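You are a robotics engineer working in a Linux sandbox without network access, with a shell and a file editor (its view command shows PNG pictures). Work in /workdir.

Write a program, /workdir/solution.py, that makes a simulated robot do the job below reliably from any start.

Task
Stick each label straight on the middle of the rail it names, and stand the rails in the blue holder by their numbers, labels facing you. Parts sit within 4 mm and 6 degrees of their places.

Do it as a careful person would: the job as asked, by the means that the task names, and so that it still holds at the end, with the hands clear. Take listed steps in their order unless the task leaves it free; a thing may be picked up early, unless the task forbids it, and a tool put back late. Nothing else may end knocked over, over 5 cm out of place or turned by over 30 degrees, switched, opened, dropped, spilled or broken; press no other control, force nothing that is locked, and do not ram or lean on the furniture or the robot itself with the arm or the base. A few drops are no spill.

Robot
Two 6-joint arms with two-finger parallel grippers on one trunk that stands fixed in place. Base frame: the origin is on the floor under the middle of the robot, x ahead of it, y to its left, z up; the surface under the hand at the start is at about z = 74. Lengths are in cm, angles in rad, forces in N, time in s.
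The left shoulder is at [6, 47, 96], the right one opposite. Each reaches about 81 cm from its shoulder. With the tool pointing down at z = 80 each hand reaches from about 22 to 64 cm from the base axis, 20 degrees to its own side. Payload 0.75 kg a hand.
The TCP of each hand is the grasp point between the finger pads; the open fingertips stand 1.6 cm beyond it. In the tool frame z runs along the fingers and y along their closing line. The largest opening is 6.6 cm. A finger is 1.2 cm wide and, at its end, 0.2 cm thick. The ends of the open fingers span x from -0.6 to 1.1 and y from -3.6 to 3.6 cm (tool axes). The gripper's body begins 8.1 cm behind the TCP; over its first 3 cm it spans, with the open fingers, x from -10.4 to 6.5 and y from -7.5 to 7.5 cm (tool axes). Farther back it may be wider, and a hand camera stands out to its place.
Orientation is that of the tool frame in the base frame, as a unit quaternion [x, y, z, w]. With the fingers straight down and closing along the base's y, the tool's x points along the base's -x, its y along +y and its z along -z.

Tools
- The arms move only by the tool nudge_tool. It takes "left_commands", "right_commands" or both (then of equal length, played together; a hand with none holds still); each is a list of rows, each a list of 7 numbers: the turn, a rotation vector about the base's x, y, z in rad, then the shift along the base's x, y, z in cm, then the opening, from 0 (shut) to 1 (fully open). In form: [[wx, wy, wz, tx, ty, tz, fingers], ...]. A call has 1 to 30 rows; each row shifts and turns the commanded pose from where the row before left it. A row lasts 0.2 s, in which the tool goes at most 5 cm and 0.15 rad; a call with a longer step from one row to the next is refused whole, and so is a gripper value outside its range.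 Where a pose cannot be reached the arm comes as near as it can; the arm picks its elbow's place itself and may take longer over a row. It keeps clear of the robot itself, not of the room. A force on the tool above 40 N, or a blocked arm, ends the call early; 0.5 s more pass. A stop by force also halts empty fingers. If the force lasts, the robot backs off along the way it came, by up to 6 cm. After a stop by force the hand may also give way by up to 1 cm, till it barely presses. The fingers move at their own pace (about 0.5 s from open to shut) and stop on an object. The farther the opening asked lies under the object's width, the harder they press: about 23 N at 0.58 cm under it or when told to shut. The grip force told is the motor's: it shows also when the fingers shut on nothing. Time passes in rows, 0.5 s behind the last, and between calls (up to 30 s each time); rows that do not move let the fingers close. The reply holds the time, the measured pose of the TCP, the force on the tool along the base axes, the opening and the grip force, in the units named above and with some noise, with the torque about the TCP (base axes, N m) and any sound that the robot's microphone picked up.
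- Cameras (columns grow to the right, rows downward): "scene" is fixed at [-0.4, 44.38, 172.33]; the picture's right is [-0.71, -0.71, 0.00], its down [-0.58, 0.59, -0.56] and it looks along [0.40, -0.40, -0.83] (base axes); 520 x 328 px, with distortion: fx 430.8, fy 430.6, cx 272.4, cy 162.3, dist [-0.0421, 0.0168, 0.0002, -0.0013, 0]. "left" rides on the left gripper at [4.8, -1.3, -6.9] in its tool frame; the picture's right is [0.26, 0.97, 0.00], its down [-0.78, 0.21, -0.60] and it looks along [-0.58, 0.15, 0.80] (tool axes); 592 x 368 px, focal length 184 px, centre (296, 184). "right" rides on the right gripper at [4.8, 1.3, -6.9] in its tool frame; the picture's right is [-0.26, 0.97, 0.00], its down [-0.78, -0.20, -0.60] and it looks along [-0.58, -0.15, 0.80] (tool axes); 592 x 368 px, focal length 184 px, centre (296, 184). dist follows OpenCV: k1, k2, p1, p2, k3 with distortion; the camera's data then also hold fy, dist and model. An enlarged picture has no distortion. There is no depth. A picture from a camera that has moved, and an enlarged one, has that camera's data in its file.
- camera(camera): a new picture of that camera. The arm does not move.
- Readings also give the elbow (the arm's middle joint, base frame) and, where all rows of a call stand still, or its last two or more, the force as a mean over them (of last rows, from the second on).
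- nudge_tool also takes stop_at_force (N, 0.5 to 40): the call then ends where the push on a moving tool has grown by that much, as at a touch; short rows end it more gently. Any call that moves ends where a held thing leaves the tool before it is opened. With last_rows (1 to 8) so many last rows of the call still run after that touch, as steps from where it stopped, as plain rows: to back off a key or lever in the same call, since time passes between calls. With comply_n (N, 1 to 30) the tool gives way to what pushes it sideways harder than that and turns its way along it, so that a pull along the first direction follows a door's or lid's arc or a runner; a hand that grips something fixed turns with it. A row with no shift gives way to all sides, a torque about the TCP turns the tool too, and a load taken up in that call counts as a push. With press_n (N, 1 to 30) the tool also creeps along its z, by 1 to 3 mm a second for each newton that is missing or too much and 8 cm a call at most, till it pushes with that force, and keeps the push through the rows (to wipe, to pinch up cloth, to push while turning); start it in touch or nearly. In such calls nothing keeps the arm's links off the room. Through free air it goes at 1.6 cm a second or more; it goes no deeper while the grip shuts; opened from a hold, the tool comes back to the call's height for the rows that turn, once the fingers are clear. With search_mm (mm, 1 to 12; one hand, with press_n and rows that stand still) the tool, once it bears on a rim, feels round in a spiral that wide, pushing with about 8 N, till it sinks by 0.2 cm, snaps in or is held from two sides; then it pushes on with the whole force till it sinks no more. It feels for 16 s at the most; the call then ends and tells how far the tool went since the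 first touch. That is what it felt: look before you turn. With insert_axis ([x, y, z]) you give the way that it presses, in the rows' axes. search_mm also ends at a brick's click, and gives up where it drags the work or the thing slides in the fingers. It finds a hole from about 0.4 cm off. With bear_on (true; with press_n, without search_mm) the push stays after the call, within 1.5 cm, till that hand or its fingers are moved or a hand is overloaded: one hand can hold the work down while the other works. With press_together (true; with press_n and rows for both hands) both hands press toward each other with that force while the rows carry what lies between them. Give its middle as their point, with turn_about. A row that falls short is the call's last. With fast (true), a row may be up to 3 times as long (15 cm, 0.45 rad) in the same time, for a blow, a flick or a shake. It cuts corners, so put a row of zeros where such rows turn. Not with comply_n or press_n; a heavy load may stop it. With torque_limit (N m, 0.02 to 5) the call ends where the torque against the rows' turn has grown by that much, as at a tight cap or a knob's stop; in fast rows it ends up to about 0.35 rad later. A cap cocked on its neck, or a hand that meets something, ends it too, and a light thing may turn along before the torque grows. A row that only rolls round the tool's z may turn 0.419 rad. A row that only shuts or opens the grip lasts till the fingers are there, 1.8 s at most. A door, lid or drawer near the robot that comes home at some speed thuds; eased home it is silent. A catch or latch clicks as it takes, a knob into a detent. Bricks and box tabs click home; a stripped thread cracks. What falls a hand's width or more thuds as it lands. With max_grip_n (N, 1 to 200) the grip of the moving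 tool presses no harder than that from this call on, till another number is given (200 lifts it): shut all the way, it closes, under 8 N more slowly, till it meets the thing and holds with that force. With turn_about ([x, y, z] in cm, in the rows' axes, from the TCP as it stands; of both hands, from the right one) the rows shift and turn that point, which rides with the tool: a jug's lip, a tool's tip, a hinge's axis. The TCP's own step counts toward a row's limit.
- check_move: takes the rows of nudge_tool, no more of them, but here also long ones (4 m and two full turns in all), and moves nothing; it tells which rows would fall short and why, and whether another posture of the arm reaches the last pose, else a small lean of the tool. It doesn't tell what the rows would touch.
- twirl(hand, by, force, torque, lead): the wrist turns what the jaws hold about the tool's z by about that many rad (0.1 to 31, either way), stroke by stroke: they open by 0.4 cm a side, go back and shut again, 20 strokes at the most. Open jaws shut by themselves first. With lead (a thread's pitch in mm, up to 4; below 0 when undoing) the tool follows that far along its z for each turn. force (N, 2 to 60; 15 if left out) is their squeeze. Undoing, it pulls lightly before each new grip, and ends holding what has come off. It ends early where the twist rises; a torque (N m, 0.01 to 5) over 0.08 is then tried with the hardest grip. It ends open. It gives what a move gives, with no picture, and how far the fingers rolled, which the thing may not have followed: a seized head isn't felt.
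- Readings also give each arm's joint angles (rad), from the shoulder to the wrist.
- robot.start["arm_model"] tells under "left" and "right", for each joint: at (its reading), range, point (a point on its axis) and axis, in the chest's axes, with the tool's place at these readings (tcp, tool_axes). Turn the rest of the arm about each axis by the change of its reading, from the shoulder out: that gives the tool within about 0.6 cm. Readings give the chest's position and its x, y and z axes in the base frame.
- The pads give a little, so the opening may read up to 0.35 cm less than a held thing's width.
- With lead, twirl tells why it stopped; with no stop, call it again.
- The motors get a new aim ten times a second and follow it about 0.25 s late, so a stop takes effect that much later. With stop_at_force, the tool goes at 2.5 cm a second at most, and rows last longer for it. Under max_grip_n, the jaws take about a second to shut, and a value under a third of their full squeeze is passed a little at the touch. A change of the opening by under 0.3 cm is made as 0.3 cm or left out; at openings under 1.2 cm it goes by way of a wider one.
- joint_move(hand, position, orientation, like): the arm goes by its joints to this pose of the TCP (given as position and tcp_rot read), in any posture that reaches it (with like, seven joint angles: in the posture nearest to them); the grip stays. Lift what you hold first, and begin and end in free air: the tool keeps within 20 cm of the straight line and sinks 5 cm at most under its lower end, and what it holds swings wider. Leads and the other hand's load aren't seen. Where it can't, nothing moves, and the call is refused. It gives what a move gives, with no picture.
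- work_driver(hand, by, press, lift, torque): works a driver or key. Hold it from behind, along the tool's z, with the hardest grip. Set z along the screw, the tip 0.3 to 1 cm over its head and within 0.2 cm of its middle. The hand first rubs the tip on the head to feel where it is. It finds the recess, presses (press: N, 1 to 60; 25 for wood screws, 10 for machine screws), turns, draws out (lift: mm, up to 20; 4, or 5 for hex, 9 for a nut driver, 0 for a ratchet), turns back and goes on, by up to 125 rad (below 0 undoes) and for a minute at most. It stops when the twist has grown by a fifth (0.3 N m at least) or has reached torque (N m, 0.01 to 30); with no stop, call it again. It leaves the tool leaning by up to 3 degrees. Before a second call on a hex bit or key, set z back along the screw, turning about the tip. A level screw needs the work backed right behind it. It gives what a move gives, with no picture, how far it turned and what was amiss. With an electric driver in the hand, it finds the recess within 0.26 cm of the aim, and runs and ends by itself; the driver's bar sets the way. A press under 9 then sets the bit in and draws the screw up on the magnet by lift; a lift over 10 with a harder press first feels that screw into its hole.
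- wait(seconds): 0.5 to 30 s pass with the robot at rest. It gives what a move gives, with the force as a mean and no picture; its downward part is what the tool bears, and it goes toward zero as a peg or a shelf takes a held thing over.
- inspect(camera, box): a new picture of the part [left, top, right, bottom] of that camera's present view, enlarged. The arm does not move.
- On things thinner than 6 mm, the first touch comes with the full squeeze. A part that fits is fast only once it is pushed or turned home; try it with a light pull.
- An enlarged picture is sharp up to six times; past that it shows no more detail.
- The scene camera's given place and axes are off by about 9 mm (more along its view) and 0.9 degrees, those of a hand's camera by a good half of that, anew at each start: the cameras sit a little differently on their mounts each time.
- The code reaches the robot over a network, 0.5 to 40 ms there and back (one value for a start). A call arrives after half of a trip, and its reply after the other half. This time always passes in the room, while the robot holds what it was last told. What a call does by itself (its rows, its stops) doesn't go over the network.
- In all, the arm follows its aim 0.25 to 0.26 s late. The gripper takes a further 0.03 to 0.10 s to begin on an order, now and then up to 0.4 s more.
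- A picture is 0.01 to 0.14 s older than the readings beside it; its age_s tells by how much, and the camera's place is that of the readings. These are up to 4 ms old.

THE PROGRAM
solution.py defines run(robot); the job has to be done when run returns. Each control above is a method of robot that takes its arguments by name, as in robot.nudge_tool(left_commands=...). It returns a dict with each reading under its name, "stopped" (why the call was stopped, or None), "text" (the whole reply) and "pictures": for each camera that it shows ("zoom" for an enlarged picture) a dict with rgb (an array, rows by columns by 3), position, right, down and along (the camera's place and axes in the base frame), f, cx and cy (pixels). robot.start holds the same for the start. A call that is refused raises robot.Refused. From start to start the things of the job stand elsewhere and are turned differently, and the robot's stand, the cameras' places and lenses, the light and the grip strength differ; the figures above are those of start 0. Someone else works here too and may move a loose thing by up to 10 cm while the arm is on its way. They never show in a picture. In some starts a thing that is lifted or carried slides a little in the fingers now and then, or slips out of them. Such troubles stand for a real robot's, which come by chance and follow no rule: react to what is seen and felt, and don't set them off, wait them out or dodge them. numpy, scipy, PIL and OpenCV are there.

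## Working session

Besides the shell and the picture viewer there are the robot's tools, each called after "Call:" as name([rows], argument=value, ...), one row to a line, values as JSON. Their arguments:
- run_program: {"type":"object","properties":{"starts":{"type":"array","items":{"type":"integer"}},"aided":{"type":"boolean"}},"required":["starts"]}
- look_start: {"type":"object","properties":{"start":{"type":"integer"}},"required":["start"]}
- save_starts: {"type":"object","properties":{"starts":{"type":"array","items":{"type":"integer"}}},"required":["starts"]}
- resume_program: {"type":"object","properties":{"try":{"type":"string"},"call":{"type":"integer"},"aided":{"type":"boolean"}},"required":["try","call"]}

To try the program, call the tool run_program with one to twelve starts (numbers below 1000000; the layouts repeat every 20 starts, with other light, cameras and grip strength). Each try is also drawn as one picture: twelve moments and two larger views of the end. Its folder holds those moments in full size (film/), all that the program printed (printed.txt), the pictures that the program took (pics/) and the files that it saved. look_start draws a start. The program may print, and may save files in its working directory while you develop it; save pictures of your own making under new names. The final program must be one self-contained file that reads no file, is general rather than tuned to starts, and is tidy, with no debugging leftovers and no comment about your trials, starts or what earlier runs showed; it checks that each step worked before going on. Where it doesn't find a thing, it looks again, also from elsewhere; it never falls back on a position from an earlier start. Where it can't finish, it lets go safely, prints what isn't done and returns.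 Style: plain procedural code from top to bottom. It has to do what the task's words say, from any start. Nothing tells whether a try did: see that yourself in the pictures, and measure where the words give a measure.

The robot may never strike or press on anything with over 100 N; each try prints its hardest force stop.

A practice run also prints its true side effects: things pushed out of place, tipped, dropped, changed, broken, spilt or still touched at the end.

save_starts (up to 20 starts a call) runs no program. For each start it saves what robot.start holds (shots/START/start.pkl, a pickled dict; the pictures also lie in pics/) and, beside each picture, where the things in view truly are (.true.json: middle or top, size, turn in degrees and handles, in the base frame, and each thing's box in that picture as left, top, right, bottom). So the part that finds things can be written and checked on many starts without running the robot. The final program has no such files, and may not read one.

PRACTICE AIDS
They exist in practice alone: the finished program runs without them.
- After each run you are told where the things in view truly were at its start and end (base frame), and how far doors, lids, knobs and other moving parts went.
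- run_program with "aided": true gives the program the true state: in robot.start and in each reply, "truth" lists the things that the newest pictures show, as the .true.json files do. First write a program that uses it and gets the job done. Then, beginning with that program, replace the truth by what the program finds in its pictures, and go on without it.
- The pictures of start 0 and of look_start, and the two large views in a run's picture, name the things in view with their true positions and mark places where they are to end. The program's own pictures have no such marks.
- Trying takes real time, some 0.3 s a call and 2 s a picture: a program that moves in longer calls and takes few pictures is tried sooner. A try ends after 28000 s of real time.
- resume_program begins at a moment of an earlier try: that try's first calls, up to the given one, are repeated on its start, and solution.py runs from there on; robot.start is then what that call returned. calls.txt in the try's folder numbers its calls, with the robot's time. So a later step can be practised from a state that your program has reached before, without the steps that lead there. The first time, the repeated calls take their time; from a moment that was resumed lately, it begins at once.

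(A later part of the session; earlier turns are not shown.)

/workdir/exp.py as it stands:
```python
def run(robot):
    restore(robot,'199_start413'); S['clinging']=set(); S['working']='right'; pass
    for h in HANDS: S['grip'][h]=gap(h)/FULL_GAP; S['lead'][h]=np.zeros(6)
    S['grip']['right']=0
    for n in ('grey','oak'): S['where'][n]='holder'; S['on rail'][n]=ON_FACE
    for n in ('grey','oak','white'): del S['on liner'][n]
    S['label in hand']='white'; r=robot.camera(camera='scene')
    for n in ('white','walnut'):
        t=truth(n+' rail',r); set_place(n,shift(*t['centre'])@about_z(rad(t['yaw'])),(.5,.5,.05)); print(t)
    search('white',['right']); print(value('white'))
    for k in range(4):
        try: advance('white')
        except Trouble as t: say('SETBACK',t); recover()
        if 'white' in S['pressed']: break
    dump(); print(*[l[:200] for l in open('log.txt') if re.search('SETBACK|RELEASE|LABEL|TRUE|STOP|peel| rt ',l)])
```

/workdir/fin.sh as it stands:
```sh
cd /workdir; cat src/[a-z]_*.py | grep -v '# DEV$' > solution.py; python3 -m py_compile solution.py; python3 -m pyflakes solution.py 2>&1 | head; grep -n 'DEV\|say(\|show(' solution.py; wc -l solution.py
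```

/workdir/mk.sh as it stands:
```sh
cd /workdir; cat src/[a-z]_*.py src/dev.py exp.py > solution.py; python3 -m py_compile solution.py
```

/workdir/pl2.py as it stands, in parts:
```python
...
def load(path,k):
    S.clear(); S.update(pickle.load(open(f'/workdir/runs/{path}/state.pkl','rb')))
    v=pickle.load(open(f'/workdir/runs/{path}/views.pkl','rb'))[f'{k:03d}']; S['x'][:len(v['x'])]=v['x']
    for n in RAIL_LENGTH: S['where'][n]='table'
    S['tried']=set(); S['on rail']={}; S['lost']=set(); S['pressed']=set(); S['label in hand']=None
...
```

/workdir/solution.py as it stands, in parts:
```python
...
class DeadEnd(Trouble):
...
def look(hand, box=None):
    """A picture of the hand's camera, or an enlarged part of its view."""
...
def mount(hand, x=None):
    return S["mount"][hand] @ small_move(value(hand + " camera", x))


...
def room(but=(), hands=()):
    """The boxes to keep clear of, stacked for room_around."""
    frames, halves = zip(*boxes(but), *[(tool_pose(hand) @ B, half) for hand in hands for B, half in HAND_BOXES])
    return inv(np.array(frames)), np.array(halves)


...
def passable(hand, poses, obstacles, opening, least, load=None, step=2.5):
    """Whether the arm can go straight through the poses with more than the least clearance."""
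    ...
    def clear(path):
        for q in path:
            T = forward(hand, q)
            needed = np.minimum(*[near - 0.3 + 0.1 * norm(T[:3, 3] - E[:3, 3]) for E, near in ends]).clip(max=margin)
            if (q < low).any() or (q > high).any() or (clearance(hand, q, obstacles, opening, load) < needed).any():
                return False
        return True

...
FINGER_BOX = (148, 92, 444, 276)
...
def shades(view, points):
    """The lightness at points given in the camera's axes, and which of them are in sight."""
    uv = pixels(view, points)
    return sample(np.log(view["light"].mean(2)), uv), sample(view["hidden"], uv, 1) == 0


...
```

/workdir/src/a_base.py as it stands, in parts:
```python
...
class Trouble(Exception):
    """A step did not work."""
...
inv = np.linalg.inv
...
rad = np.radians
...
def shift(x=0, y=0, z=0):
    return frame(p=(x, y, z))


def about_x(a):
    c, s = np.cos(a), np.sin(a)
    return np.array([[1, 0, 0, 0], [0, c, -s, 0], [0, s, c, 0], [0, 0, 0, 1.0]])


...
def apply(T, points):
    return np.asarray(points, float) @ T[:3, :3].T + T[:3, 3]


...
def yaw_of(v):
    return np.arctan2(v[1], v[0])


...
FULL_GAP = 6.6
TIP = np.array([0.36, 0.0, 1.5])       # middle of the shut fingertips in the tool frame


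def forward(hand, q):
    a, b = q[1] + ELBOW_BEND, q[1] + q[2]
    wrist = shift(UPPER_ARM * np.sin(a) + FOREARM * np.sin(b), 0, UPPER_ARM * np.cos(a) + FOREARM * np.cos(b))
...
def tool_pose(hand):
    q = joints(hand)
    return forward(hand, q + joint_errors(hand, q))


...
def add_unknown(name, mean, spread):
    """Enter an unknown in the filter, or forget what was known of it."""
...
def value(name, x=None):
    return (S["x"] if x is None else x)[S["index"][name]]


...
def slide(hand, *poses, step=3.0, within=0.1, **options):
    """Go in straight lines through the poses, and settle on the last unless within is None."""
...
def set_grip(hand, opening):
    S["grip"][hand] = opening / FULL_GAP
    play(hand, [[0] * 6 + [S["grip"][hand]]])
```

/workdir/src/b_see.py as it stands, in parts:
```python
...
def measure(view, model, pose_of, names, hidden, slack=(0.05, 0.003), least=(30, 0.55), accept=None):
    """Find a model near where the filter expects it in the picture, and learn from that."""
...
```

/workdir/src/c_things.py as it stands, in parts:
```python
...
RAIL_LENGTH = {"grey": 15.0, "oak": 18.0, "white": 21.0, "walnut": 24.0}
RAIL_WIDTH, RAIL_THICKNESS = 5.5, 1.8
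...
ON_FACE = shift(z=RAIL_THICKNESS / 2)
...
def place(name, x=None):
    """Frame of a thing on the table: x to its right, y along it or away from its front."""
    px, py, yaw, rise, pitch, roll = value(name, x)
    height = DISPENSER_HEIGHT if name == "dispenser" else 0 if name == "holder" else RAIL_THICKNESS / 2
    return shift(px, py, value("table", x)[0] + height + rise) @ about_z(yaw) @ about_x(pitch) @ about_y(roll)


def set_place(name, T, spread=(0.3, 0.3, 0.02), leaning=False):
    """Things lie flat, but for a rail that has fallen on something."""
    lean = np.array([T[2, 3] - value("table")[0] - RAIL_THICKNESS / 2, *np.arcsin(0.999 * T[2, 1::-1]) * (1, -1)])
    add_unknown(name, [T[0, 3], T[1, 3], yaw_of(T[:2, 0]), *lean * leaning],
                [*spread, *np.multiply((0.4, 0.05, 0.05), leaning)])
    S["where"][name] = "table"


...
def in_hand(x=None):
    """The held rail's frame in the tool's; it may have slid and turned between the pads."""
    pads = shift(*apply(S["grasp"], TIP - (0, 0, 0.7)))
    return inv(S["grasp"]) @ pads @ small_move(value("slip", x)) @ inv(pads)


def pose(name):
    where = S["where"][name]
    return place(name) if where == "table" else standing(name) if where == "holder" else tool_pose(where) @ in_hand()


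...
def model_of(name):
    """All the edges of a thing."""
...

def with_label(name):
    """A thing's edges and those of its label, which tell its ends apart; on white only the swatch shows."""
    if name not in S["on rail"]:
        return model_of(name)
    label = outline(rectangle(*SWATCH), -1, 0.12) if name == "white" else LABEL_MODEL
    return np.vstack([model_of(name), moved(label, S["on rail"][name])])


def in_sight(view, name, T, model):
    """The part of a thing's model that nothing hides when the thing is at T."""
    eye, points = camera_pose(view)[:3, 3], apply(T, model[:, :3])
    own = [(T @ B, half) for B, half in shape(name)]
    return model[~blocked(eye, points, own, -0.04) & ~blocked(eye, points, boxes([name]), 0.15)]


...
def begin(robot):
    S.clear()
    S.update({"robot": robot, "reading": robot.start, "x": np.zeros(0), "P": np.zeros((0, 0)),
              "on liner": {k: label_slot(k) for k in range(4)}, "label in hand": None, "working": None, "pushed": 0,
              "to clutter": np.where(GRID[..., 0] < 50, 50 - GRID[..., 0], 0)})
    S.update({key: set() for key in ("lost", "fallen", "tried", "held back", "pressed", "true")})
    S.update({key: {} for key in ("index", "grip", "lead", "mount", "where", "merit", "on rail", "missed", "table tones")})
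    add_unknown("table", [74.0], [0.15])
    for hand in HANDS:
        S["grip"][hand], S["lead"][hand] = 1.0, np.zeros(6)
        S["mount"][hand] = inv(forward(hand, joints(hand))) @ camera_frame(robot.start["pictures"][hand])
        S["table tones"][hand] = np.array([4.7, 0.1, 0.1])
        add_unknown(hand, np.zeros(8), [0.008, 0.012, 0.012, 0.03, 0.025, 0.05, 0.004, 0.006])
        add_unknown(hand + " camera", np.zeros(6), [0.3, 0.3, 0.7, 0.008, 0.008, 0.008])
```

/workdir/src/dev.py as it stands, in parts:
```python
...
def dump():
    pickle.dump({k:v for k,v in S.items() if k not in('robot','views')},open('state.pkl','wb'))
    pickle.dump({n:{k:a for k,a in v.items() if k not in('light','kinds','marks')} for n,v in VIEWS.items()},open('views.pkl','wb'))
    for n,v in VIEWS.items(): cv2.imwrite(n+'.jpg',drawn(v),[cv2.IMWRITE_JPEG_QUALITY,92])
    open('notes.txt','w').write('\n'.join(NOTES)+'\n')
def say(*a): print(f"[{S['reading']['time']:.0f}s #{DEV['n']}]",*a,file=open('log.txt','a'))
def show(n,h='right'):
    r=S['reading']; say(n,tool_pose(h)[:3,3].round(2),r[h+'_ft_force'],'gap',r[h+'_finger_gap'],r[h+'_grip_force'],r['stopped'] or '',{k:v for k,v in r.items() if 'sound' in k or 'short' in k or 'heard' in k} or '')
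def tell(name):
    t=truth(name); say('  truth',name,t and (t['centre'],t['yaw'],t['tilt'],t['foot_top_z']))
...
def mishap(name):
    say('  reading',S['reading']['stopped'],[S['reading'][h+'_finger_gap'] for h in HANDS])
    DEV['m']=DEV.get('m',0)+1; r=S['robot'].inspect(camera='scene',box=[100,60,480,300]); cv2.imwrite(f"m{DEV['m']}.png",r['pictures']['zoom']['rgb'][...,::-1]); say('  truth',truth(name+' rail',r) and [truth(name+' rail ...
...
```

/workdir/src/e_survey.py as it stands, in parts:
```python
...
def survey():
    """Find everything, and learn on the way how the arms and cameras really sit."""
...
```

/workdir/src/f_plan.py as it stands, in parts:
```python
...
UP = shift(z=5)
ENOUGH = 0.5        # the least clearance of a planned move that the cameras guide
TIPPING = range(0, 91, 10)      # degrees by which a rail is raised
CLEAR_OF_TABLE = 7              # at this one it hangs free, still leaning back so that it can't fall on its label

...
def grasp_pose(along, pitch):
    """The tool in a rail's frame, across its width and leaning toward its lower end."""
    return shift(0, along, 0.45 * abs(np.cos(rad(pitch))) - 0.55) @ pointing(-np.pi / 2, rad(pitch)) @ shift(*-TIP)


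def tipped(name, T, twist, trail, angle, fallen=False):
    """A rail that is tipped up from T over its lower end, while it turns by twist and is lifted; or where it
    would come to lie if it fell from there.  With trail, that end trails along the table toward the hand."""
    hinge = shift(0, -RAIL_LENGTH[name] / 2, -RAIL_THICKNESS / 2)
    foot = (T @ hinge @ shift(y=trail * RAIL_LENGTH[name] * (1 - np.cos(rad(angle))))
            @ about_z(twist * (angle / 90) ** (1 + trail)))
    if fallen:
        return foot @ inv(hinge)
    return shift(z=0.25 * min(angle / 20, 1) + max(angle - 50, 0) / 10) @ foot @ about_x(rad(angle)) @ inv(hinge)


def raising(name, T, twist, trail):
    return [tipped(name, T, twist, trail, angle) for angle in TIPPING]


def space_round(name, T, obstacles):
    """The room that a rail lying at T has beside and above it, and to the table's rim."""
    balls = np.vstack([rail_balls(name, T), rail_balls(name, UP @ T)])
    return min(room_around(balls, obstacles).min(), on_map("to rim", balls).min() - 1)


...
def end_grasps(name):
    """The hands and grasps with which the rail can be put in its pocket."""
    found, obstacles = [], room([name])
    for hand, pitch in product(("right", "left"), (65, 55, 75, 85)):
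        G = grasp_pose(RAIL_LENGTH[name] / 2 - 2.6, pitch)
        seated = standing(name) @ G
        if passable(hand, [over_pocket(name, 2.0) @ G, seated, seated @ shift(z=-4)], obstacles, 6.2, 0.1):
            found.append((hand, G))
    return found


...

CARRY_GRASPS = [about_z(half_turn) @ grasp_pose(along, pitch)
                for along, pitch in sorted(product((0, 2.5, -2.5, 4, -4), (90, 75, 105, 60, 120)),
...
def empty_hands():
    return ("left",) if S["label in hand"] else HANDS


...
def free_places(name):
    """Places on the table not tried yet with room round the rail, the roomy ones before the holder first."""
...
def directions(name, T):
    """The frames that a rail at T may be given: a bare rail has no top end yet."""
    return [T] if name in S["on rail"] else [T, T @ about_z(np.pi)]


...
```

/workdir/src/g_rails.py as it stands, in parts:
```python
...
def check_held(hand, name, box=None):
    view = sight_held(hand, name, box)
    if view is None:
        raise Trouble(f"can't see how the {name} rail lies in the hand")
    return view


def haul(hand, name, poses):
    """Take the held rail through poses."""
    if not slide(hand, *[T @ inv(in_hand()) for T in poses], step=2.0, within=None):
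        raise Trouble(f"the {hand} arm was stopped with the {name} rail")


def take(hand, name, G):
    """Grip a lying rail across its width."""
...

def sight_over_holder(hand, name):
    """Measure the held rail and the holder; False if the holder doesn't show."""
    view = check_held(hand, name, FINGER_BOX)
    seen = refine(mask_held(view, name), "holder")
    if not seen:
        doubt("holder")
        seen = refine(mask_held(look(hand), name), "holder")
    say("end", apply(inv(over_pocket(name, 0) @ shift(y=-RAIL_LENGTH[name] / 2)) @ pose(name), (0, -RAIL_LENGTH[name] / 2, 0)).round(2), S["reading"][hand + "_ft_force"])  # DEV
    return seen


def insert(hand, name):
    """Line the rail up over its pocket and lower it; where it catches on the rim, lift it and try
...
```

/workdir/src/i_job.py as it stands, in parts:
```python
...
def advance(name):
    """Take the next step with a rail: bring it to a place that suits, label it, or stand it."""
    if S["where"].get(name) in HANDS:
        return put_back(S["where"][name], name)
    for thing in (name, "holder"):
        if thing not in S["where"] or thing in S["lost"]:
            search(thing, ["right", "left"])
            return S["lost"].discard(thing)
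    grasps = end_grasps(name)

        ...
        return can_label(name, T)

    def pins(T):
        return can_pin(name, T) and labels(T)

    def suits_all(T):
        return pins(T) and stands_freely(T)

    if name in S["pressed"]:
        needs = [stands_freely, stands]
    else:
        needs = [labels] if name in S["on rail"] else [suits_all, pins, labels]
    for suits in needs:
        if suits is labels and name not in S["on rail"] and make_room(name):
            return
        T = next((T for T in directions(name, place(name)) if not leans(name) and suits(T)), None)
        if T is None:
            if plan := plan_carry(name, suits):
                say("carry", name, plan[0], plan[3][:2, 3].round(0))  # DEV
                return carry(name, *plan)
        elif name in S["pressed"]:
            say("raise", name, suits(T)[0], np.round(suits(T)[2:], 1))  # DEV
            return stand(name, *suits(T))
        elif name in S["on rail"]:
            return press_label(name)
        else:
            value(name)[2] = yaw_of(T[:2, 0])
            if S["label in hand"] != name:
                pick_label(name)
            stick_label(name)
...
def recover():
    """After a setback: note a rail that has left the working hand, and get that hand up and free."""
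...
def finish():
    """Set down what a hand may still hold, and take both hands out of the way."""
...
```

```bash
cd /workdir && python3 - <<'E'
def sub(p,a,b):
    p='src/'+p; s=open(p).read(); assert s.count(a)==1,(p,a,s.count(a)); open(p,'w').write(s.replace(a,b))
sub('f_plan.py','''CARRY_GRASPS = [''','''def turning_over(name, T, pitch, trail):
    """The poses of a rail, and of the tool at its end, that turn it end over end where it lies.  Once it leans
    the other way, its lower end drags on the table and it swivels between the pads."""
    G, half = end_grasp(name, pitch), RAIL_LENGTH[name] / 2
    rails, pads = raising(name, T, 0, trail), shift(*apply(G, PADS))
    tools = [R @ G for R in rails]
    for share in np.linspace(0, 1, 10):
        foot = T @ shift(0, half + 2 - 3 * np.sqrt(share), 0.6 * share - RAIL_THICKNESS / 2)
        rails.append(foot @ about_x(rad(110 + 70 * share)) @ shift(0, half, -RAIL_THICKNESS / 2))
        tools.append(rails[-1] @ pads @ about_x(-share * rad(pitch + 70)) @ inv(pads) @ G)
    return rails, tools


def plan_turning(name, T):
    """Hand, pitch and trail with which a rail lying at T can be turned over; None if there are none."""
    obstacles = room([name])
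    for hand, pitch, trail in product(empty_hands(), (50, 60), (1, 0.5)):
        rails, tools = turning_over(name, T, pitch, trail)
        if (passable(hand, [UP @ tools[0], *tools, UP @ tools[-1]], obstacles, FULL_GAP, ENOUGH, step=4)
                and all(space_round(name, R, obstacles) > ENOUGH for R in rails)):
            return hand, pitch, trail
    return None


CARRY_GRASPS = [''')
sub('f_plan.py','''def tipped(name''','''def end_grasp(name, pitch):
    return grasp_pose(RAIL_LENGTH[name] / 2 - 2.6, pitch)


def tipped(name''')
sub('f_plan.py','''        G = grasp_pose(RAIL_LENGTH[name] / 2 - 2.6, pitch)
''','''        G = end_grasp(name, pitch)
''')
sub('a_base.py','''in the tool frame


def forward''','''in the tool frame
PADS = TIP - (0, 0, 0.7)


def forward''')
sub('c_things.py','TIP - (0, 0, 0.7)','PADS')
sub('c_things.py','''    if name not in S["on rail"]:
        return model_of(name)''','''    if name not in S["on rail"] or name in S["face down"]:
        return model_of(name)''')
sub('c_things.py','("lost", "fallen", "tried"','("lost", "fallen", "face down", "tried"')
sub('g_rails.py','''def sight_over_holder(''','''def turn_over(name, hand, pitch, trail):
    """Bring the label of a rail that lies on its face back to the top."""
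    take(hand, name, end_grasp(name, pitch))
    rails, tools = turning_over(name, place(name), pitch, trail)
    S["way"] = rails[:len(TIPPING)]
    slide(hand, *tools, step=1.0, within=None)
    show("turned", hand); look(hand)  # DEV
    set_place(name, rails[-1])
    S["face down"].discard(name)
    S["lost"].add(name)
    set_grip(hand, FULL_GAP)
    slide(hand, UP @ tool_pose(hand), within=None)


def shows_label(view):
    """Whether there is print on the middle of the held rail's face."""
    x, y = np.meshgrid(np.arange(-2.2, 2.3, 0.2), np.arange(-2.8, 2.9, 0.2))
    got, seen = shades(view, apply(inv(mount(view["hand"])) @ in_hand() @ ON_FACE, np.dstack([x, y, 0 * x])))
    strokes = np.abs(got[:, :-4] + got[:, 4:] - 2 * got[:, 2:-2]) * (seen[:, :-4] & seen[:, 4:])
    DEV["strokes"] = np.percentile(strokes, 85); say("strokes", DEV["strokes"].round(3), seen.mean().round(2))  # DEV
    return np.percentile(strokes, 85) > 0.15


def sight_over_holder(''')
sub('g_rails.py','''    check_held(hand, name, FINGER_BOX)
    haul(hand, name, S["way"][CLEAR''','''    if not shows_label(check_held(hand, name, FINGER_BOX)):
        S["face down"].add(name)
        raise Trouble(f"the {name} rail has its label at the back")
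    haul(hand, name, S["way"][CLEAR''')
sub('i_job.py','''    if name in S["pressed"]:
        needs = [stands_freely, stands]''','''    def turns(T):
        return plan_turning(name, T)

    if name in S["face down"]:
        needs = [turns]
    elif name in S["pressed"]:
        needs = [stands_freely, stands]''')
sub('i_job.py','''        elif name in S["pressed"]:
            say("raise"''','''        elif name in S["face down"]:
            say("turn", name, suits(T))  # DEV
            value(name)[2] = yaw_of(T[:2, 0])
            return turn_over(name, *suits(T))
        elif name in S["pressed"]:
            say("raise"''')
sub('f_plan.py','''a bare rail has no top end yet."""
    return [T] if name in S["on rail"] else''','''without a label on top, it has no top end."""
    return [T] if label_up(name) else''')
sub('c_things.py','''def with_label(name):''','''def label_up(name):
    return name in S["on rail"] and name not in S["face down"]


def with_label(name):''')
sub('c_things.py','''    if name not in S["on rail"] or name in S["face down"]:''','''    if not label_up(name):''')
E
cp exp_job.py exp.py; bash mk.sh; cp solution.py devsol.py; nproc; ls -d runs/*/views.pkl | wc -l; ls -lt runs/*/views.pkl | head -40 | awk '{print $5,$9}' | tr '\n' ';'
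cat > an80.py <<'E'
import sys,pickle,glob,time,os
os.environ['OMP_NUM_THREADS']='1'; os.environ['OPENBLAS_NUM_THREADS']='1'
import numpy as np
from multiprocessing import Pool
import devsol as m
def one(d):
    S=m.S; S.clear(); S.update(pickle.load(open(d+'/state.pkl','rb'))); S['face down']=set(); S['tried']=set(); S['label in hand']=None
    V=pickle.load(open(d+'/views.pkl','rb')); v=V['026']; S['x'][:len(v['x'])]=v['x']; m.say=lambda *a:None
    names=list(m.RAIL_LENGTH); out=[]
    for k,n in enumerate(names):
        for j,o in enumerate(names): S['where'][o]='holder' if j<k else 'table'
        t=time.time(); P=m.free_places(n); ok=[]
        for i,T in enumerate(P[:400]):
            if p:=m.plan_turning(n,T): ok.append((i,p))
            if len(ok)>=10: break
        out.append(f"{n} {len(ok)}/{i+1} {ok[0][1] if ok else ''} {time.time()-t:.0f}s")
    return d[5:],m.value('holder')[:2].round(),out
if __name__=='__main__':
    ds=[os.path.dirname(f) for f in sorted(glob.glob('runs/*/views.pkl'),key=os.path.getmtime) if os.path.getsize(f)>1e8][-8:]
    with Pool(4) as p:
        for r in p.imap(one,ds): print(*r,flush=True)
E
timeout 100 python3 an80.py
```

```text
2
275
11345621 runs/203_start413/views.pkl;20945398 runs/202_start413/views.pkl;13091035 runs/201_start413/views.pkl;20945398 runs/200_start413/views.pkl;20066540 runs/199_start413/views.pkl;230408573 runs/189_start324/views.pkl;158840337 runs/189_start318/views.pkl;164949925 runs/189_start340/views.pkl;157966606 runs/189_start313/views.pkl;140510871 runs/189_start330/views.pkl;148366882 runs/189_start317/views.pkl;153602642 runs/189_start308/views.pkl;150111644 runs/189_start312/views.pkl;165820998 runs/189_start303/views.pkl;160584964 runs/189_start309/views.pkl;138765781 runs/189_start315/views.pkl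;150111096 runs/189_start314/views.pkl;306340185 runs/188_start309/views.pkl;202478688 runs/188_start310/views.pkl;182404606 runs/188_start304/views.pkl;161457760 runs/188_start311/views.pkl;165822192 runs/188_start301/views.pkl;166695519 runs/188_start320/views.pkl;153603640 runs/188_start302/views.pkl;162329623 runs/188_start319/views.pkl;147492669 runs/188_start307/views.pkl;151858032 runs/188_start305/views.pkl;137893372 runs/188_start316/views.pkl;147493176 runs/188_start306/views.pkl;6982516 runs/184_start281/views.pkl;873208 runs/183_start281/views.pkl;171930464 runs/179_start280/views.pkl;167567271 runs/179_start287/views.pkl;166694987 runs/179_start289/views.pkl;155348758 runs/179_start298/views.pkl;160585099 runs/179_start300/views.pkl;169312829 runs/179_start291/views.pkl;150111992 runs/179_start281/views.pkl;151857567 runs/179_start293/views.pkl;151856257 runs/179_start299/views.pkl;189_start312 [ 47. -13.] ["grey 10/29 ('right', 60, 1) 3s", "oak 10/25 ('right', 60, 1) 3s", "white 10/40 ('right', 60, 1) 3s", "walnut 10/67 ('right', 60, 1) 4s"]
189_start308 [ 47. -14.] ["grey 10/25 ('right', 60, 1) 3s", "oak 10/24 ('right', 60, 1) 3s", "white 10/53 ('right', 60, 1) 4s", "walnut 10/121 ('right', 50, 1) 5s"]
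189_start317 [ 47. -22.] ["grey 10/26 ('right', 50, 1) 3s", "oak 10/13 ('right', 50, 1) 3s", "white 10/20 ('right', 50, 1) 3s", "walnut 10/12 ('right', 50, 1) 3s"]
189_start330 [ 42. -13.] ["grey 10/42 ('right', 60, 1) 3s", "oak 10/359 ('right', 60, 1) 14s", "white 10/377 ('right', 60, 1) 13s", "walnut 10/383 ('right', 60, 1) 8s"]
189_start313 [ 52. -18.] ["grey 10/15 ('right', 50, 1) 3s", "oak 10/15 ('right', 60, 1) 3s", "white 10/34 ('right', 60, 1) 3s", "walnut 10/35 ('right', 50, 1) 4s"]
189_start340 [42. -8.] ["grey 5/400 ('right', 60, 1) 12s", "oak 4/400 ('right', 60, 1) 8s", "white 8/400 ('right', 60, 1) 8s", "walnut 10/325 ('left', 50, 1) 4s"]
189_start318 [ 47. -23.] ["grey 10/26 ('right', 50, 1) 3s", "oak 10/18 ('right', 50, 1) 3s", "white 10/18 ('right', 50, 1) 3s", "walnut 10/17 ('right', 50, 1) 3s"]
189_start324 [ 42. -13.] ["grey 10/63 ('right', 60, 1) 4s", "oak 10/95 ('right', 60, 1) 4s", "white 8/400 ('right', 60, 1) 8s", "walnut 10/386 ('right', 60, 1) 5s"]
```

```bash
cd /workdir && cat > an81.py <<'E'
import sys,pickle,glob,time,os
os.environ['OMP_NUM_THREADS']='1'; os.environ['OPENBLAS_NUM_THREADS']='1'
import numpy as np,cv2,re
import devsol as m
m.say=lambda *a:None
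res=[]
for d in [os.path.dirname(f) for f in sorted(glob.glob('runs/*/views.pkl'),key=os.path.getmtime) if os.path.getsize(f)>1e8][::-1][:60]:
    S=m.S; S.clear(); S.update(pickle.load(open(d+'/state.pkl','rb'))); S['face down']=set()
    V=pickle.load(open(d+'/views.pkl','rb')); P0=S['P'].copy()
    for k,name in re.findall(r"#(\d+)\] raise (\w+)",open(d+'/log.txt').read()):
        v=next((V[f'{j:03d}'] for j in range(int(k)+1,int(k)+5) if f'{j:03d}' in V and V[f'{j:03d}']['f']>250 and abs(V[f'{j:03d}']['gap']-5.5)<.35),None)
        if v is None: continue
        v['light']=cv2.GaussianBlur(v["rgb"].astype(np.float32),(0,0),0.7)+12; hand=v['hand']
        S['reading'][hand+'_joint angles']=list(np.insert(v['q']*([-1,1,1,-1,1,-1] if hand=='left' else 1),2,0))
        for share,pitch in m.product((.86,.7),(65,55,75,85)):
            S['x'][:len(v['x'])]=v['x']; S['P']=P0.copy(); S['where']={name:hand}; S['grasp']=m.end_grasp(name,pitch)
            m.add_unknown('slip',np.zeros(6),(.05,.25,.15,.04,.01,.01))
            if m.measure(v,m.in_sight(v,name,m.pose(name),m.model_of(name)),lambda x:m.inv(m.mount(hand,x))@m.in_hand(x),['slip',hand+' camera'],v['hidden'],least=(40,share)): break
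        else: continue
        x,y=np.meshgrid(np.arange(-2.2,2.3,.2),np.arange(-2.8,6.9,.2))
        got,seen=m.shades(v,m.apply(m.inv(m.mount(hand))@m.in_hand()@m.ON_FACE,np.dstack([x,y,0*x])))
        st=np.abs(got[:,:-4]+got[:,4:]-2*got[:,2:-2])*(seen[:,:-4]&seen[:,4:])
        print(d[5:],v['name'],name,pitch,np.percentile(st[:29],85).round(3),np.percentile(st[38:],85).round(3),seen[:29].mean().round(2),flush=True)
E
nohup nice python3 an81.py > an81.txt 2>&1 &
cat > exp.py <<'E'
def job(robot):
    begin(robot); survey(); S['number']={'walnut':1,'white':2,'oak':3,'grey':4}
    for name in ('grey','walnut') if int(robot.start['left_position'][0]*100)%2 else ('oak','white'):
        S['face down'].add(name)
        for k in range(8):
            try:
                if name not in S['face down'] and name not in S['lost']: break
                tell(name); say('est',place(name)[:2,3].round(1)); advance(name)
            except Trouble as t:
                say('SETBACK',t); mishap(name); recover()
        tell(name)
    finish()
old_slide=slide
def slide(hand,*poses,**k):
    if len(poses)<15: return old_slide(hand,*poses,**k)
    old_slide(hand,*poses[:11],**k); show('110',hand); look(hand)
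    for i in (11,14,17):
        old_slide(hand,*poses[i:i+3],**k); show(str(i),hand); look(hand)
def run(robot):
    try: job(robot)
    except Exception:
        import traceback; print(traceback.format_exc())
    dump()
E
bash mk.sh
```

```text
(no output)
```

Call:
run_program(starts=[452,447,448,443], aided=true)

```text
start 452: the program ran to its end; ended at 400 s after 219 calls; force stops 0; side effects: none; picture: runs/205_start452/film.png
truly, at the start (base frame, cm): walnut rail middle [32.8, 8.7, 74.9], turned -90.0 degrees; walnut rail label middle [45.3, -49.6, 81.6], turned -104.0 degrees; white rail middle [33.0, 30.7, 74.9], turned -104.0 degrees; white rail label middle [48.3, -38.0, 81.6], turned -104.0 degrees; oak rail middle [40.4, 16.7, 74.9], turned -93.0 degrees; oak rail label middle [43.8, -55.4, 81.6], turned -104.0 degrees; grey rail middle [26.6, -9.1, 74.9], turned 176.0 degrees; grey rail label middle [46.8, -43.8, 81.6], turned -104.0 degrees
truly, at the end (base frame, cm):

start 447: the program ran to its end; ended at 247 s after 157 calls; force stops 0; side effects: none; picture: runs/205_start447/film.png
truly, at the start (base frame, cm): walnut rail middle [42.7, -1.4, 74.9], turned -82.0 degrees; walnut rail label middle [47.3, -62.8, 81.6], turned -87.0 degrees; white rail middle [39.6, 23.9, 74.9], turned 5.0 degrees; white rail label middle [46.7, -50.8, 81.6], turned -87.0 degrees; oak rail middle [43.0, 7.5, 74.9], turned -90.0 degrees; oak rail label middle [47.6, -68.8, 81.6], turned -87.0 degrees; grey rail middle [32.5, -22.0, 74.9], turned 27.0 degrees; grey rail label middle [47.0, -56.8, 81.6], turned -87.0 degrees
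truly, at the end (base frame, cm):

start 448: the program ran to its end; ended at 240 s after 155 calls; force stops 0; side effects: none; picture: runs/205_start448/film.png
truly, at the start (base frame, cm): walnut rail middle [42.6, 8.3, 74.9], turned -90.0 degrees; walnut rail label middle [37.1, -51.6, 81.6], turned -83.0 degrees; white rail middle [45.6, 32.9, 74.9], turned 18.0 degrees; white rail label middle [35.7, -39.7, 81.6], turned -83.0 degrees; oak rail middle [39.8, 15.8, 74.9], turned -88.0 degrees; oak rail label middle [37.8, -57.6, 81.6], turned -83.0 degrees; grey rail middle [29.9, -17.4, 74.9], turned 168.0 degrees; grey rail label middle [36.4, -45.7, 81.6], turned -83.0 degrees
truly, at the end (base frame, cm): walnut rail middle [42.6, 8.3, 74.9], turned -90.0 degrees; walnut rail label middle [37.1, -51.6, 81.6], turned -83.0 degrees; white rail middle [45.0, 33.8, 74.9], turned 18.0 degrees; white rail label middle [35.7, -39.7, 81.6], turned -83.0 degrees; oak rail middle [32.0, 23.2, 74.9], turned 2.0 degrees; oak rail label middle [37.8, -57.6, 81.6], turned -83.0 degrees; grey rail middle [29.9, -17.4, 74.9], turned 168.0 degrees; grey rail label middle [36.4, -45.7, 81.6], turned -83.0 degrees; part label dispenser middle [40.9, -48.2, 77.7], turned -83.0 degrees

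start 443: the program ran to its end; ended at 230 s after 150 calls; force stops 0; side effects: none; picture: runs/205_start443/film.png
truly, at the start (base frame, cm): walnut rail middle [43.4, -1.5, 74.9], turned -97.0 degrees; walnut rail label middle [35.6, -46.2, 81.6], turned -67.0 degrees; white rail middle [51.2, 17.5, 74.9], turned -88.0 degrees; white rail label middle [31.0, -35.1, 81.6], turned -67.0 degrees; oak rail middle [38.2, 8.6, 74.9], turned -89.0 degrees; oak rail label middle [37.9, -51.8, 81.6], turned -67.0 degrees; grey rail middle [36.5, -17.1, 74.9], turned 59.0 degrees; grey rail label middle [33.3, -40.7, 81.6], turned -67.0 degrees; part label dispenser middle [38.3, -41.9, 77.7], turned -67.0 degrees
truly, at the end (base frame, cm): walnut rail middle [40.7, 27.8, 74.9], turned 119.0 degrees; walnut rail label middle [35.6, -46.2, 81.6], turned -67.0 degrees; white rail middle [51.2, 17.5, 74.9], turned -88.0 degrees; white rail label middle [31.0, -35.1, 81.6], turned -67.0 degrees; oak rail middle [38.2, 8.6, 74.9], turned -89.0 degrees; oak rail label middle [37.9, -51.8, 81.6], turned -67.0 degrees; grey rail middle [37.3, -17.7, 74.9], turned 59.0 degrees; grey rail label middle [33.3, -40.7, 81.6], turned -67.0 degrees; part label dispenser middle [38.3, -41.9, 77.7], turned -67.0 degrees
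```

```bash
cd /workdir; for s in 452 447 448 443; do echo "== $s"; cat runs/205_start$s/printed.txt; grep -v "check\|slip\|truth\|est " runs/205_start$s/log.txt | cut -c1-190; done; wc -l an81.txt; sort -k5 -n an81.txt | head -8; sort -k6 -n an81.txt | tail -8
```

```text
== 452
[74s #20] carry oak left [ 36. -15.]
[133s #23] shut [37.2 16.9 76.1] [-1.6, 2.6, 2.9] gap 5.42 33.3  
[149s #26] turn oak ('right', 60, 1)
[174s #28] shut [36.4  -8.43 75.98] [4.3, 8.9, 6.8] gap 5.42 33.0  
[181s #28] 110 [36.26 -9.61 88.88] [0.8, 0.8, 2.2] gap 5.42 33.1  
[184s #29] 11 [ 36.47 -17.32  86.42] [4.2, 1.8, -3.5] gap 5.42 33.0  
[186s #30] 14 [ 36.3  -21.84  81.83] [-3.3, -2.4, 3.2] gap 5.42 32.5  
[189s #31] 17 [ 36.19 -23.65  76.09] [-4.6, -1.7, 2.5] gap 5.42 33.0  
[189s #32] turned [ 36.19 -23.65  76.09] [-4.6, -1.7, 2.5] gap 5.42 33.0  
[199s #34] shove white left [2.5 0. ]
[245s #36] shove white left [2.5 0. ]
[281s #38] SETBACK no way to handle the white rail where it lies
[281s #38]   reading None [3.99, 6.61]
[300s #38] SETBACK no way to handle the white rail where it lies
[300s #38]   reading None [6.61, 6.61]
[319s #38] SETBACK no way to handle the white rail where it lies
[319s #38]   reading None [6.61, 6.61]
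[338s #38] SETBACK no way to handle the white rail where it lies
[338s #38]   reading None [6.61, 6.61]
[357s #38] SETBACK no way to handle the white rail where it lies
[357s #38]   reading None [6.61, 6.61]
[375s #38] SETBACK no way to handle the white rail where it lies
[375s #38]   reading None [6.61, 6.61]
== 447
[74s #20] turn grey ('right', 50, 1)
[122s #22] shut [ 34.89 -27.22  76.03] [-6.0, -0.6, 4.3] gap 5.42 24.9  
[129s #22] 110 [ 34.8  -26.81  86.34] [-3.1, -5.9, 2.5] gap 5.42 24.6  
[131s #23] 11 [ 31.96 -20.91  84.21] [-0.6, -0.8, -1.8] gap 5.45 25.1  
[133s #24] 14 [ 30.15 -17.31  80.67] [3.7, 6.9, -3.5] gap 5.45 24.5  
[134s #25] 17 [ 29.31 -16.12  75.8 ] [2.8, 5.3, -2.5] gap 5.45 24.7  
[134s #26] turned [ 29.31 -16.12  75.8 ] [2.8, 5.3, -2.5] gap 5.45 24.7  
[141s #28] carry walnut right [ 36. -42.]
[183s #31] shut [41.93 -1.58 75.71] [-8.1, -9.6, 3.2] gap 5.45 25.1  
[202s #34] turn walnut ('right', 50, 1)
[216s #36] shut [ 40.85 -33.35  76.03] [-1.5, -0.6, 4.8] gap 5.45 25.1  
[224s #36] 110 [ 38.96 -36.66  94.8 ] [1.3, 0.0, 0.8] gap 5.45 24.8  
[227s #37] 11 [ 34.16 -44.7   90.86] [4.6, -2.0, -2.9] gap 5.47 24.9  
[230s #38] 14 [ 31.08 -49.79  84.2 ] [1.1, -1.5, 2.3] gap 5.47 24.8  
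[232s #39] 17 [ 29.92 -52.24  75.84] [0.9, -0.1, 2.1] gap 5.47 25.3  
[232s #40] turned [ 29.92 -52.24  75.84] [0.9, -0.1, 2.1] gap 5.47 25.3  
== 448
[74s #20] carry oak left [32. 24.]
[129s #22] shut [39.75 15.77 75.87] [1.4, -0.2, 7.4] gap 5.44 31.8  
[139s #25] turn oak ('left', 50, 1)
[154s #27] shut [32.21 31.21 75.97] [-3.7, 0.0, 3.0] gap 5.44 32.5  
[160s #27] 110 [32.44 29.54 88.91] [-4.7, 5.0, 1.2] gap 5.44 31.9  
[163s #28] 11 [32.48 22.35 86.2 ] [-3.5, 5.7, 1.8] gap 5.44 31.7  
[165s #29] 14 [32.4  17.61 81.61] [1.9, -2.1, 1.3] gap 5.44 32.1  
[167s #30] 17 [32.36 15.91 75.45] [3.3, -5.1, 0.8] gap 5.44 31.7  
[167s #31] turned [32.36 15.91 75.45] [3.3, -5.1, 0.8] gap 5.44 31.7  
[182s #33] turn white ('left', 60, 1)
[208s #35] shut [48.53 24.72 75.79] [-10.0, 6.0, 3.4] gap 5.44 32.3  
[216s #35] 110 [47.83 26.89 91.47] [0.7, 0.4, 1.8] gap 5.44 31.8  
[218s #36] 11 [45.49 34.91 88.5 ] [7.0, 0.2, -3.4] gap 5.44 31.9  
[221s #37] 14 [43.77 40.07 82.75] [-0.9, -0.5, 1.5] gap 5.44 32.1  
[223s #38] 17 [43.03 41.88 75.89] [-4.6, 0.3, 7.2] gap 5.44 31.8  
[223s #39] turned [43.03 41.88 75.89] [-4.6, 0.3, 7.2] gap 5.44 31.8  
== 443
[75s #20] turn grey ('right', 50, 1)
[122s #22] shut [ 32.01 -14.12  76.14] [-2.9, -5.3, 3.2] gap 5.44 20.3  
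[128s #22] 110 [ 32.82 -14.6   86.61] [-5.8, -4.9, 5.5] gap 5.44 20.5  
[130s #23] 11 [ 37.73 -17.53  84.09] [-0.7, 0.8, -2.4] gap 5.44 21.5  
[132s #24] 14 [ 41.31 -19.82  80.65] [7.8, 4.0, -3.9] gap 5.44 20.6  
[134s #25] 17 [ 42.62 -20.71  76.08] [5.2, 2.4, -1.8] gap 5.44 20.8  
[134s #26] turned [ 42.62 -20.71  76.08] [5.2, 2.4, -1.8] gap 5.44 20.8  
[141s #28] carry walnut left [40. 27.]
[168s #30] shut [43.71 -1.62 75.99] [-4.2, 6.9, 2.4] gap 5.47 21.1  
[179s #33] turn walnut ('left', 50, 1)
[200s #35] shut [31.51 22.23 75.94] [-1.7, 4.2, 5.3] gap 5.47 21.3  
[208s #35] 110 [35.27 24.26 95.02] [-4.1, 4.1, 7.2] gap 5.47 20.9  
[211s #36] 11 [42.76 28.34 90.24] [-7.4, 1.7, 1.1] gap 5.47 21.1  
[214s #37] 14 [47.97 31.47 83.61] [0.9, -0.7, 1.4] gap 5.47 20.5  
[216s #38] 17 [50.  32.8 75.8] [0.1, 0.3, 12.0] gap 5.47 20.7  
[216s #39] turned [50.  32.8 75.8] [0.1, 0.3, 12.0] gap 5.47 20.7  
232 an81.txt
173_start252 074 grey 65 0.221 0.053 1.0
173_start244 115 white 65 0.316 0.019 1.0
178_start269 158 white 65 0.352 0.024 1.0
179_start289 145 white 65 0.355 0.014 1.0
189_start313 133 white 65 0.363 0.019 1.0
178_start277 129 white 65 0.369 0.02 1.0
189_start340 146 white 65 0.376 0.025 1.0
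179_start293 124 white 55 0.388 0.018 1.0
178_start269 109 oak 65 0.603 0.084 1.0
179_start283 081 oak 75 1.042 0.084 1.0
188_start320 093 oak 75 1.17 0.084 1.0
178_start277 052 grey 65 0.596 0.086 1.0
177_start265 097 oak 75 1.468 0.087 1.0
189_start317 053 grey 65 0.696 0.088 1.0
173_start251 085 oak 65 0.739 0.095 1.0
179_start298 051 grey 65 1.181 0.099 1.0
```

```bash
cd /workdir && python3 - <<'E'
import cv2,numpy as np
rows=[]
for run,ks in (('205_start452',(29,30,31,32,34)),('205_start447',(23,24,25,26,28)),('205_start443',(36,37,38,39,41)),('205_start448',(36,37,38,39,41)),('173_start252',(70,72,73,74,75))):
    ims=[]
    for k in ks:
        im=cv2.imread(f'runs/{run}/{k:03d}.jpg'); im=np.zeros((220,355,3),np.uint8) if im is None else cv2.resize(im,(355,220),interpolation=cv2.INTER_AREA); cv2.putText(im,f"{run} {k}",(5,16),0,0.5,(0,255,255),2); ims.append(im)
    rows.append(np.hstack(ims))
cv2.imwrite('o.png',np.vstack(rows))
E
grep -n "start252" an81.txt; wc -l an81.txt; sort -k5 -n an81.txt | head -4; pgrep -f an81
```

```text
213:173_start252 074 grey 65 0.221 0.053 1.0
214:173_start252 106 oak 65 0.602 0.078 1.0
215:173_start252 135 white 65 0.409 0.019 1.0
216:173_start252 169 walnut 65 0.65 0.048 1.0
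232 an81.txt
173_start252 074 grey 65 0.221 0.053 1.0
173_start244 115 white 65 0.316 0.019 1.0
178_start269 158 white 65 0.352 0.024 1.0
179_start289 145 white 65 0.355 0.014 1.0
```

View /workdir/o.png

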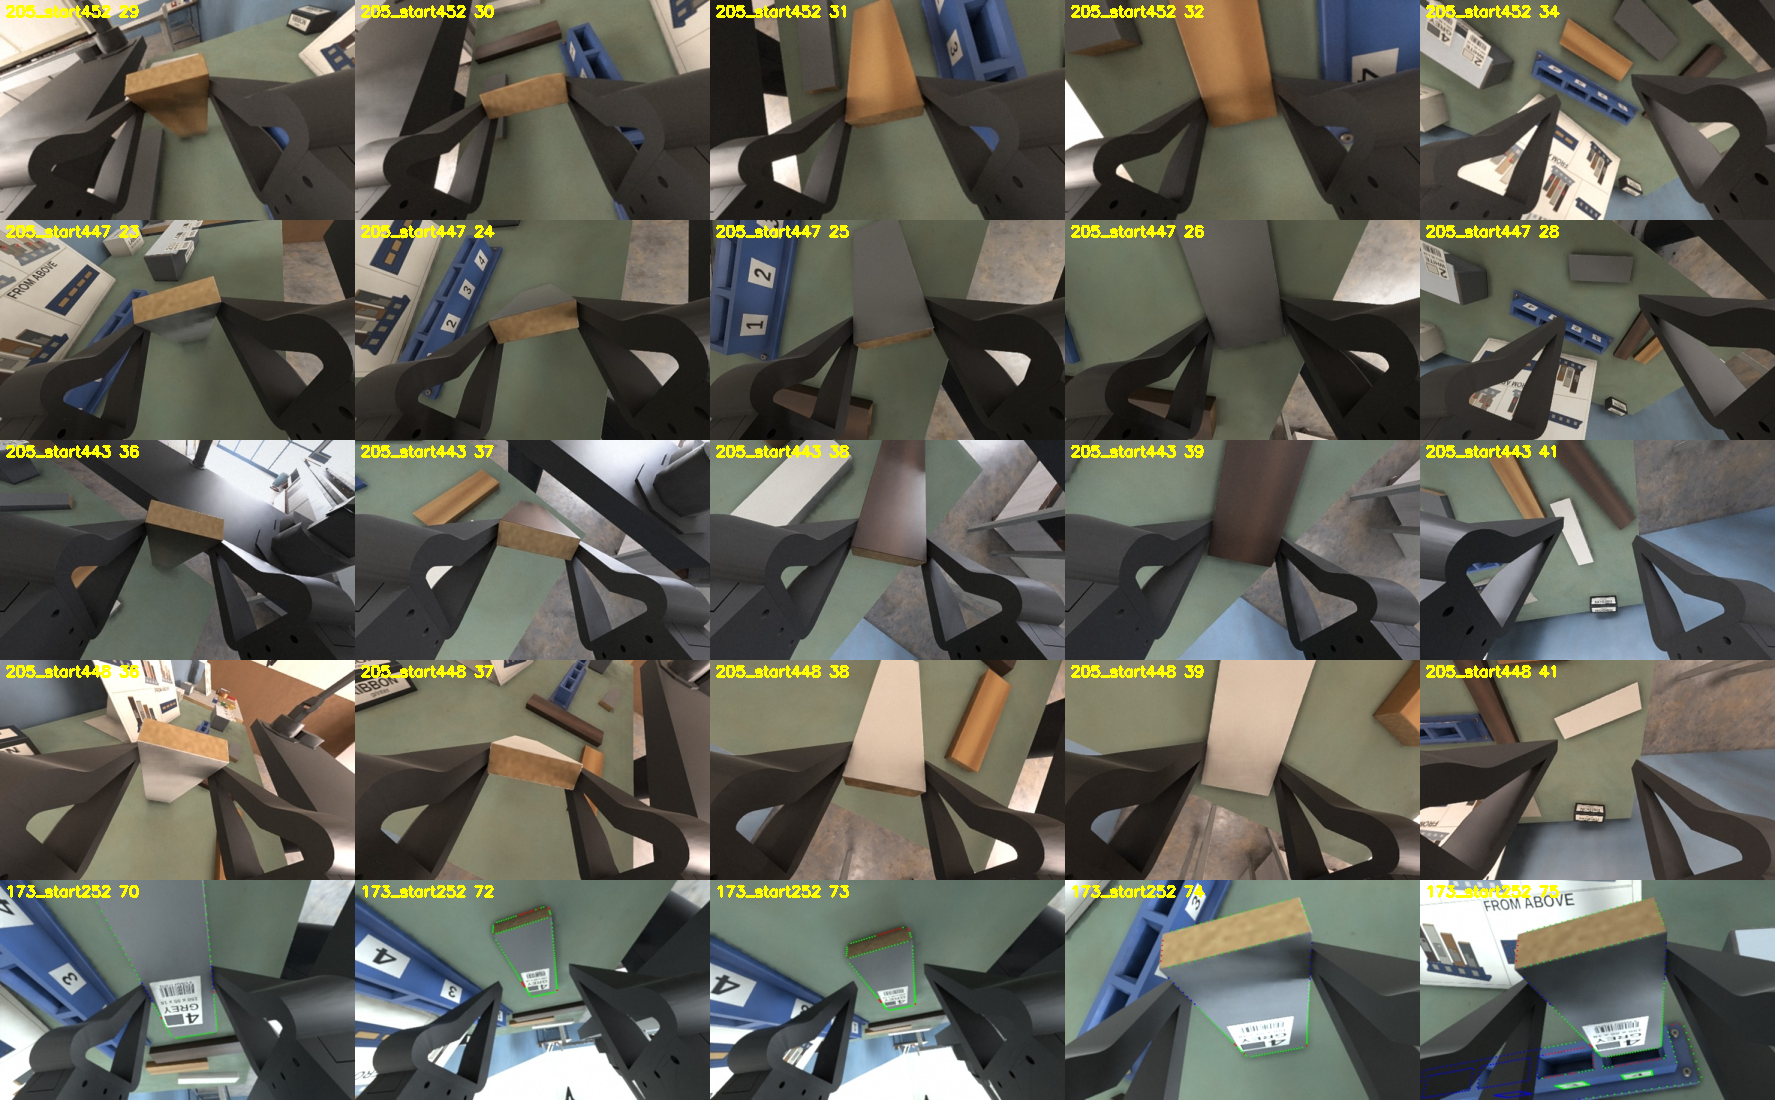

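```bash
cd /workdir && python3 - <<'E'
def sub(p,a,b):
    p='src/'+p; s=open(p).read(); assert s.count(a)==1,(p,a,s.count(a)); open(p,'w').write(s.replace(a,b))
sub('g_rails.py','np.percentile(strokes, 85) > 0.15','np.percentile(strokes, 85) > 0.18')
sub('g_rails.py','''    if not shows_label(check_held(hand, name, FINGER_BOX)):
''','''    view = check_held(hand, name, FINGER_BOX)
    if name in S["true"] and not shows_label(view):
''')
sub('i_job.py','bring it to a place that suits, label it, or stand it.','bring it to a place that suits, label it, turn it over, or stand it.')
sub('f_plan.py',"# at this one it hangs free, still leaning back so that it can't fall on its label","# at this one it hangs free, still leaning so that it would fall on its back")
E
cp exp_job.py exp.py; bash fin.sh; python3 unused.py; cp solution.py final_v3.py; rm -rf src_old14; cp -r src src_old14; diff final_v2.py final_v3.py
```

```text
python3.13: No module named pyflakes
2129 solution.py
unused top ['run']
dups []
long []
{'to rim': 1, 'to clutter': 1}
111a112
> PADS = TIP - (0, 0, 0.7)
575c576
<     pads = shift(*apply(S["grasp"], TIP - (0, 0, 0.7)))
---
>     pads = shift(*apply(S["grasp"], PADS))
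630a632,635
> def label_up(name):
>     return name in S["on rail"] and name not in S["face down"]
> 
> 
633c638
<     if name not in S["on rail"]:
---
>     if not label_up(name):
839c844
<     S.update({key: set() for key in ("lost", "fallen", "tried", "held back", "pressed", "true")})
---
>     S.update({key: set() for key in ("lost", "fallen", "face down", "tried", "held back", "pressed", "true")})
1203c1208
< CLEAR_OF_TABLE = 7              # at this one it hangs free, still leaning back so that it can't fall on its label
---
> CLEAR_OF_TABLE = 7              # at this one it hangs free, still leaning so that it would fall on its back
1305a1311,1314
> def end_grasp(name, pitch):
>     return grasp_pose(RAIL_LENGTH[name] / 2 - 2.6, pitch)
> 
> 
1342c1351
<         G = grasp_pose(RAIL_LENGTH[name] / 2 - 2.6, pitch)
---
>         G = end_grasp(name, pitch)
1365a1375,1398
> def turning_over(name, T, pitch, trail):
>     """The poses of a rail, and of the tool at its end, that turn it end over end where it lies.  Once it leans
>     the other way, its lower end drags on the table and it swivels between the pads."""
>     G, half = end_grasp(name, pitch), RAIL_LENGTH[name] / 2
>     rails, pads = raising(name, T, 0, trail), shift(*apply(G, PADS))
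>     tools = [R @ G for R in rails]
>     for share in np.linspace(0, 1, 10):
>         foot = T @ shift(0, half + 2 - 3 * np.sqrt(share), 0.6 * share - RAIL_THICKNESS / 2)
>         rails.append(foot @ about_x(rad(110 + 70 * share)) @ shift(0, half, -RAIL_THICKNESS / 2))
>         tools.append(rails[-1] @ pads @ about_x(-share * rad(pitch + 70)) @ inv(pads) @ G)
>     return rails, tools
> 
> 
> def plan_turning(name, T):
>     """Hand, pitch and trail with which a rail lying at T can be turned over; None if there are none."""
>     obstacles = room([name])
>     for hand, pitch, trail in product(empty_hands(), (50, 60), (1, 0.5)):
>         rails, tools = turning_over(name, T, pitch, trail)
>         if (passable(hand, [UP @ tools[0], *tools, UP @ tools[-1]], obstacles, FULL_GAP, ENOUGH, step=4)
>                 and all(space_round(name, R, obstacles) > ENOUGH for R in rails)):
>             return hand, pitch, trail
>     return None
> 
> 
1408,1409c1441,1442
<     """The frames that a rail at T may be given: a bare rail has no top end yet."""
<     return [T] if name in S["on rail"] else [T, T @ about_z(np.pi)]
---
>     """The frames that a rail at T may be given: without a label on top, it has no top end."""
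>     return [T] if label_up(name) else [T, T @ about_z(np.pi)]
1589a1623,1643
> def turn_over(name, hand, pitch, trail):
>     """Bring the label of a rail that lies on its face back to the top."""
>     take(hand, name, end_grasp(name, pitch))
>     rails, tools = turning_over(name, place(name), pitch, trail)
>     S["way"] = rails[:len(TIPPING)]
>     slide(hand, *tools, step=1.0, within=None)
>     set_place(name, rails[-1])
>     S["face down"].discard(name)
>     S["lost"].add(name)
>     set_grip(hand, FULL_GAP)
>     slide(hand, UP @ tool_pose(hand), within=None)
> 
> 
> def shows_label(view):
>     """Whether there is print on the middle of the held rail's face."""
>     x, y = np.meshgrid(np.arange(-2.2, 2.3, 0.2), np.arange(-2.8, 2.9, 0.2))
>     got, seen = shades(view, apply(inv(mount(view["hand"])) @ in_hand() @ ON_FACE, np.dstack([x, y, 0 * x])))
>     strokes = np.abs(got[:, :-4] + got[:, 4:] - 2 * got[:, 2:-2]) * (seen[:, :-4] & seen[:, 4:])
>     return np.percentile(strokes, 85) > 0.18
> 
> 
1629c1683,1686
<     check_held(hand, name, FINGER_BOX)
---
>     view = check_held(hand, name, FINGER_BOX)
>     if name in S["true"] and not shows_label(view):
>         S["face down"].add(name)
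>         raise Trouble(f"the {name} rail has its label at the back")
1954c2011
<     """Take the next step with a rail: bring it to a place that suits, label it, or stand it."""
---
>     """Take the next step with a rail: bring it to a place that suits, label it, turn it over, or stand it."""
1978c2035,2040
<     if name in S["pressed"]:
---
>     def turns(T):
>         return plan_turning(name, T)
> 
>     if name in S["face down"]:
>         needs = [turns]
>     elif name in S["pressed"]:
1988a2051,2053
>         elif name in S["face down"]:
>             value(name)[2] = yaw_of(T[:2, 0])
>             return turn_over(name, *suits(T))
```

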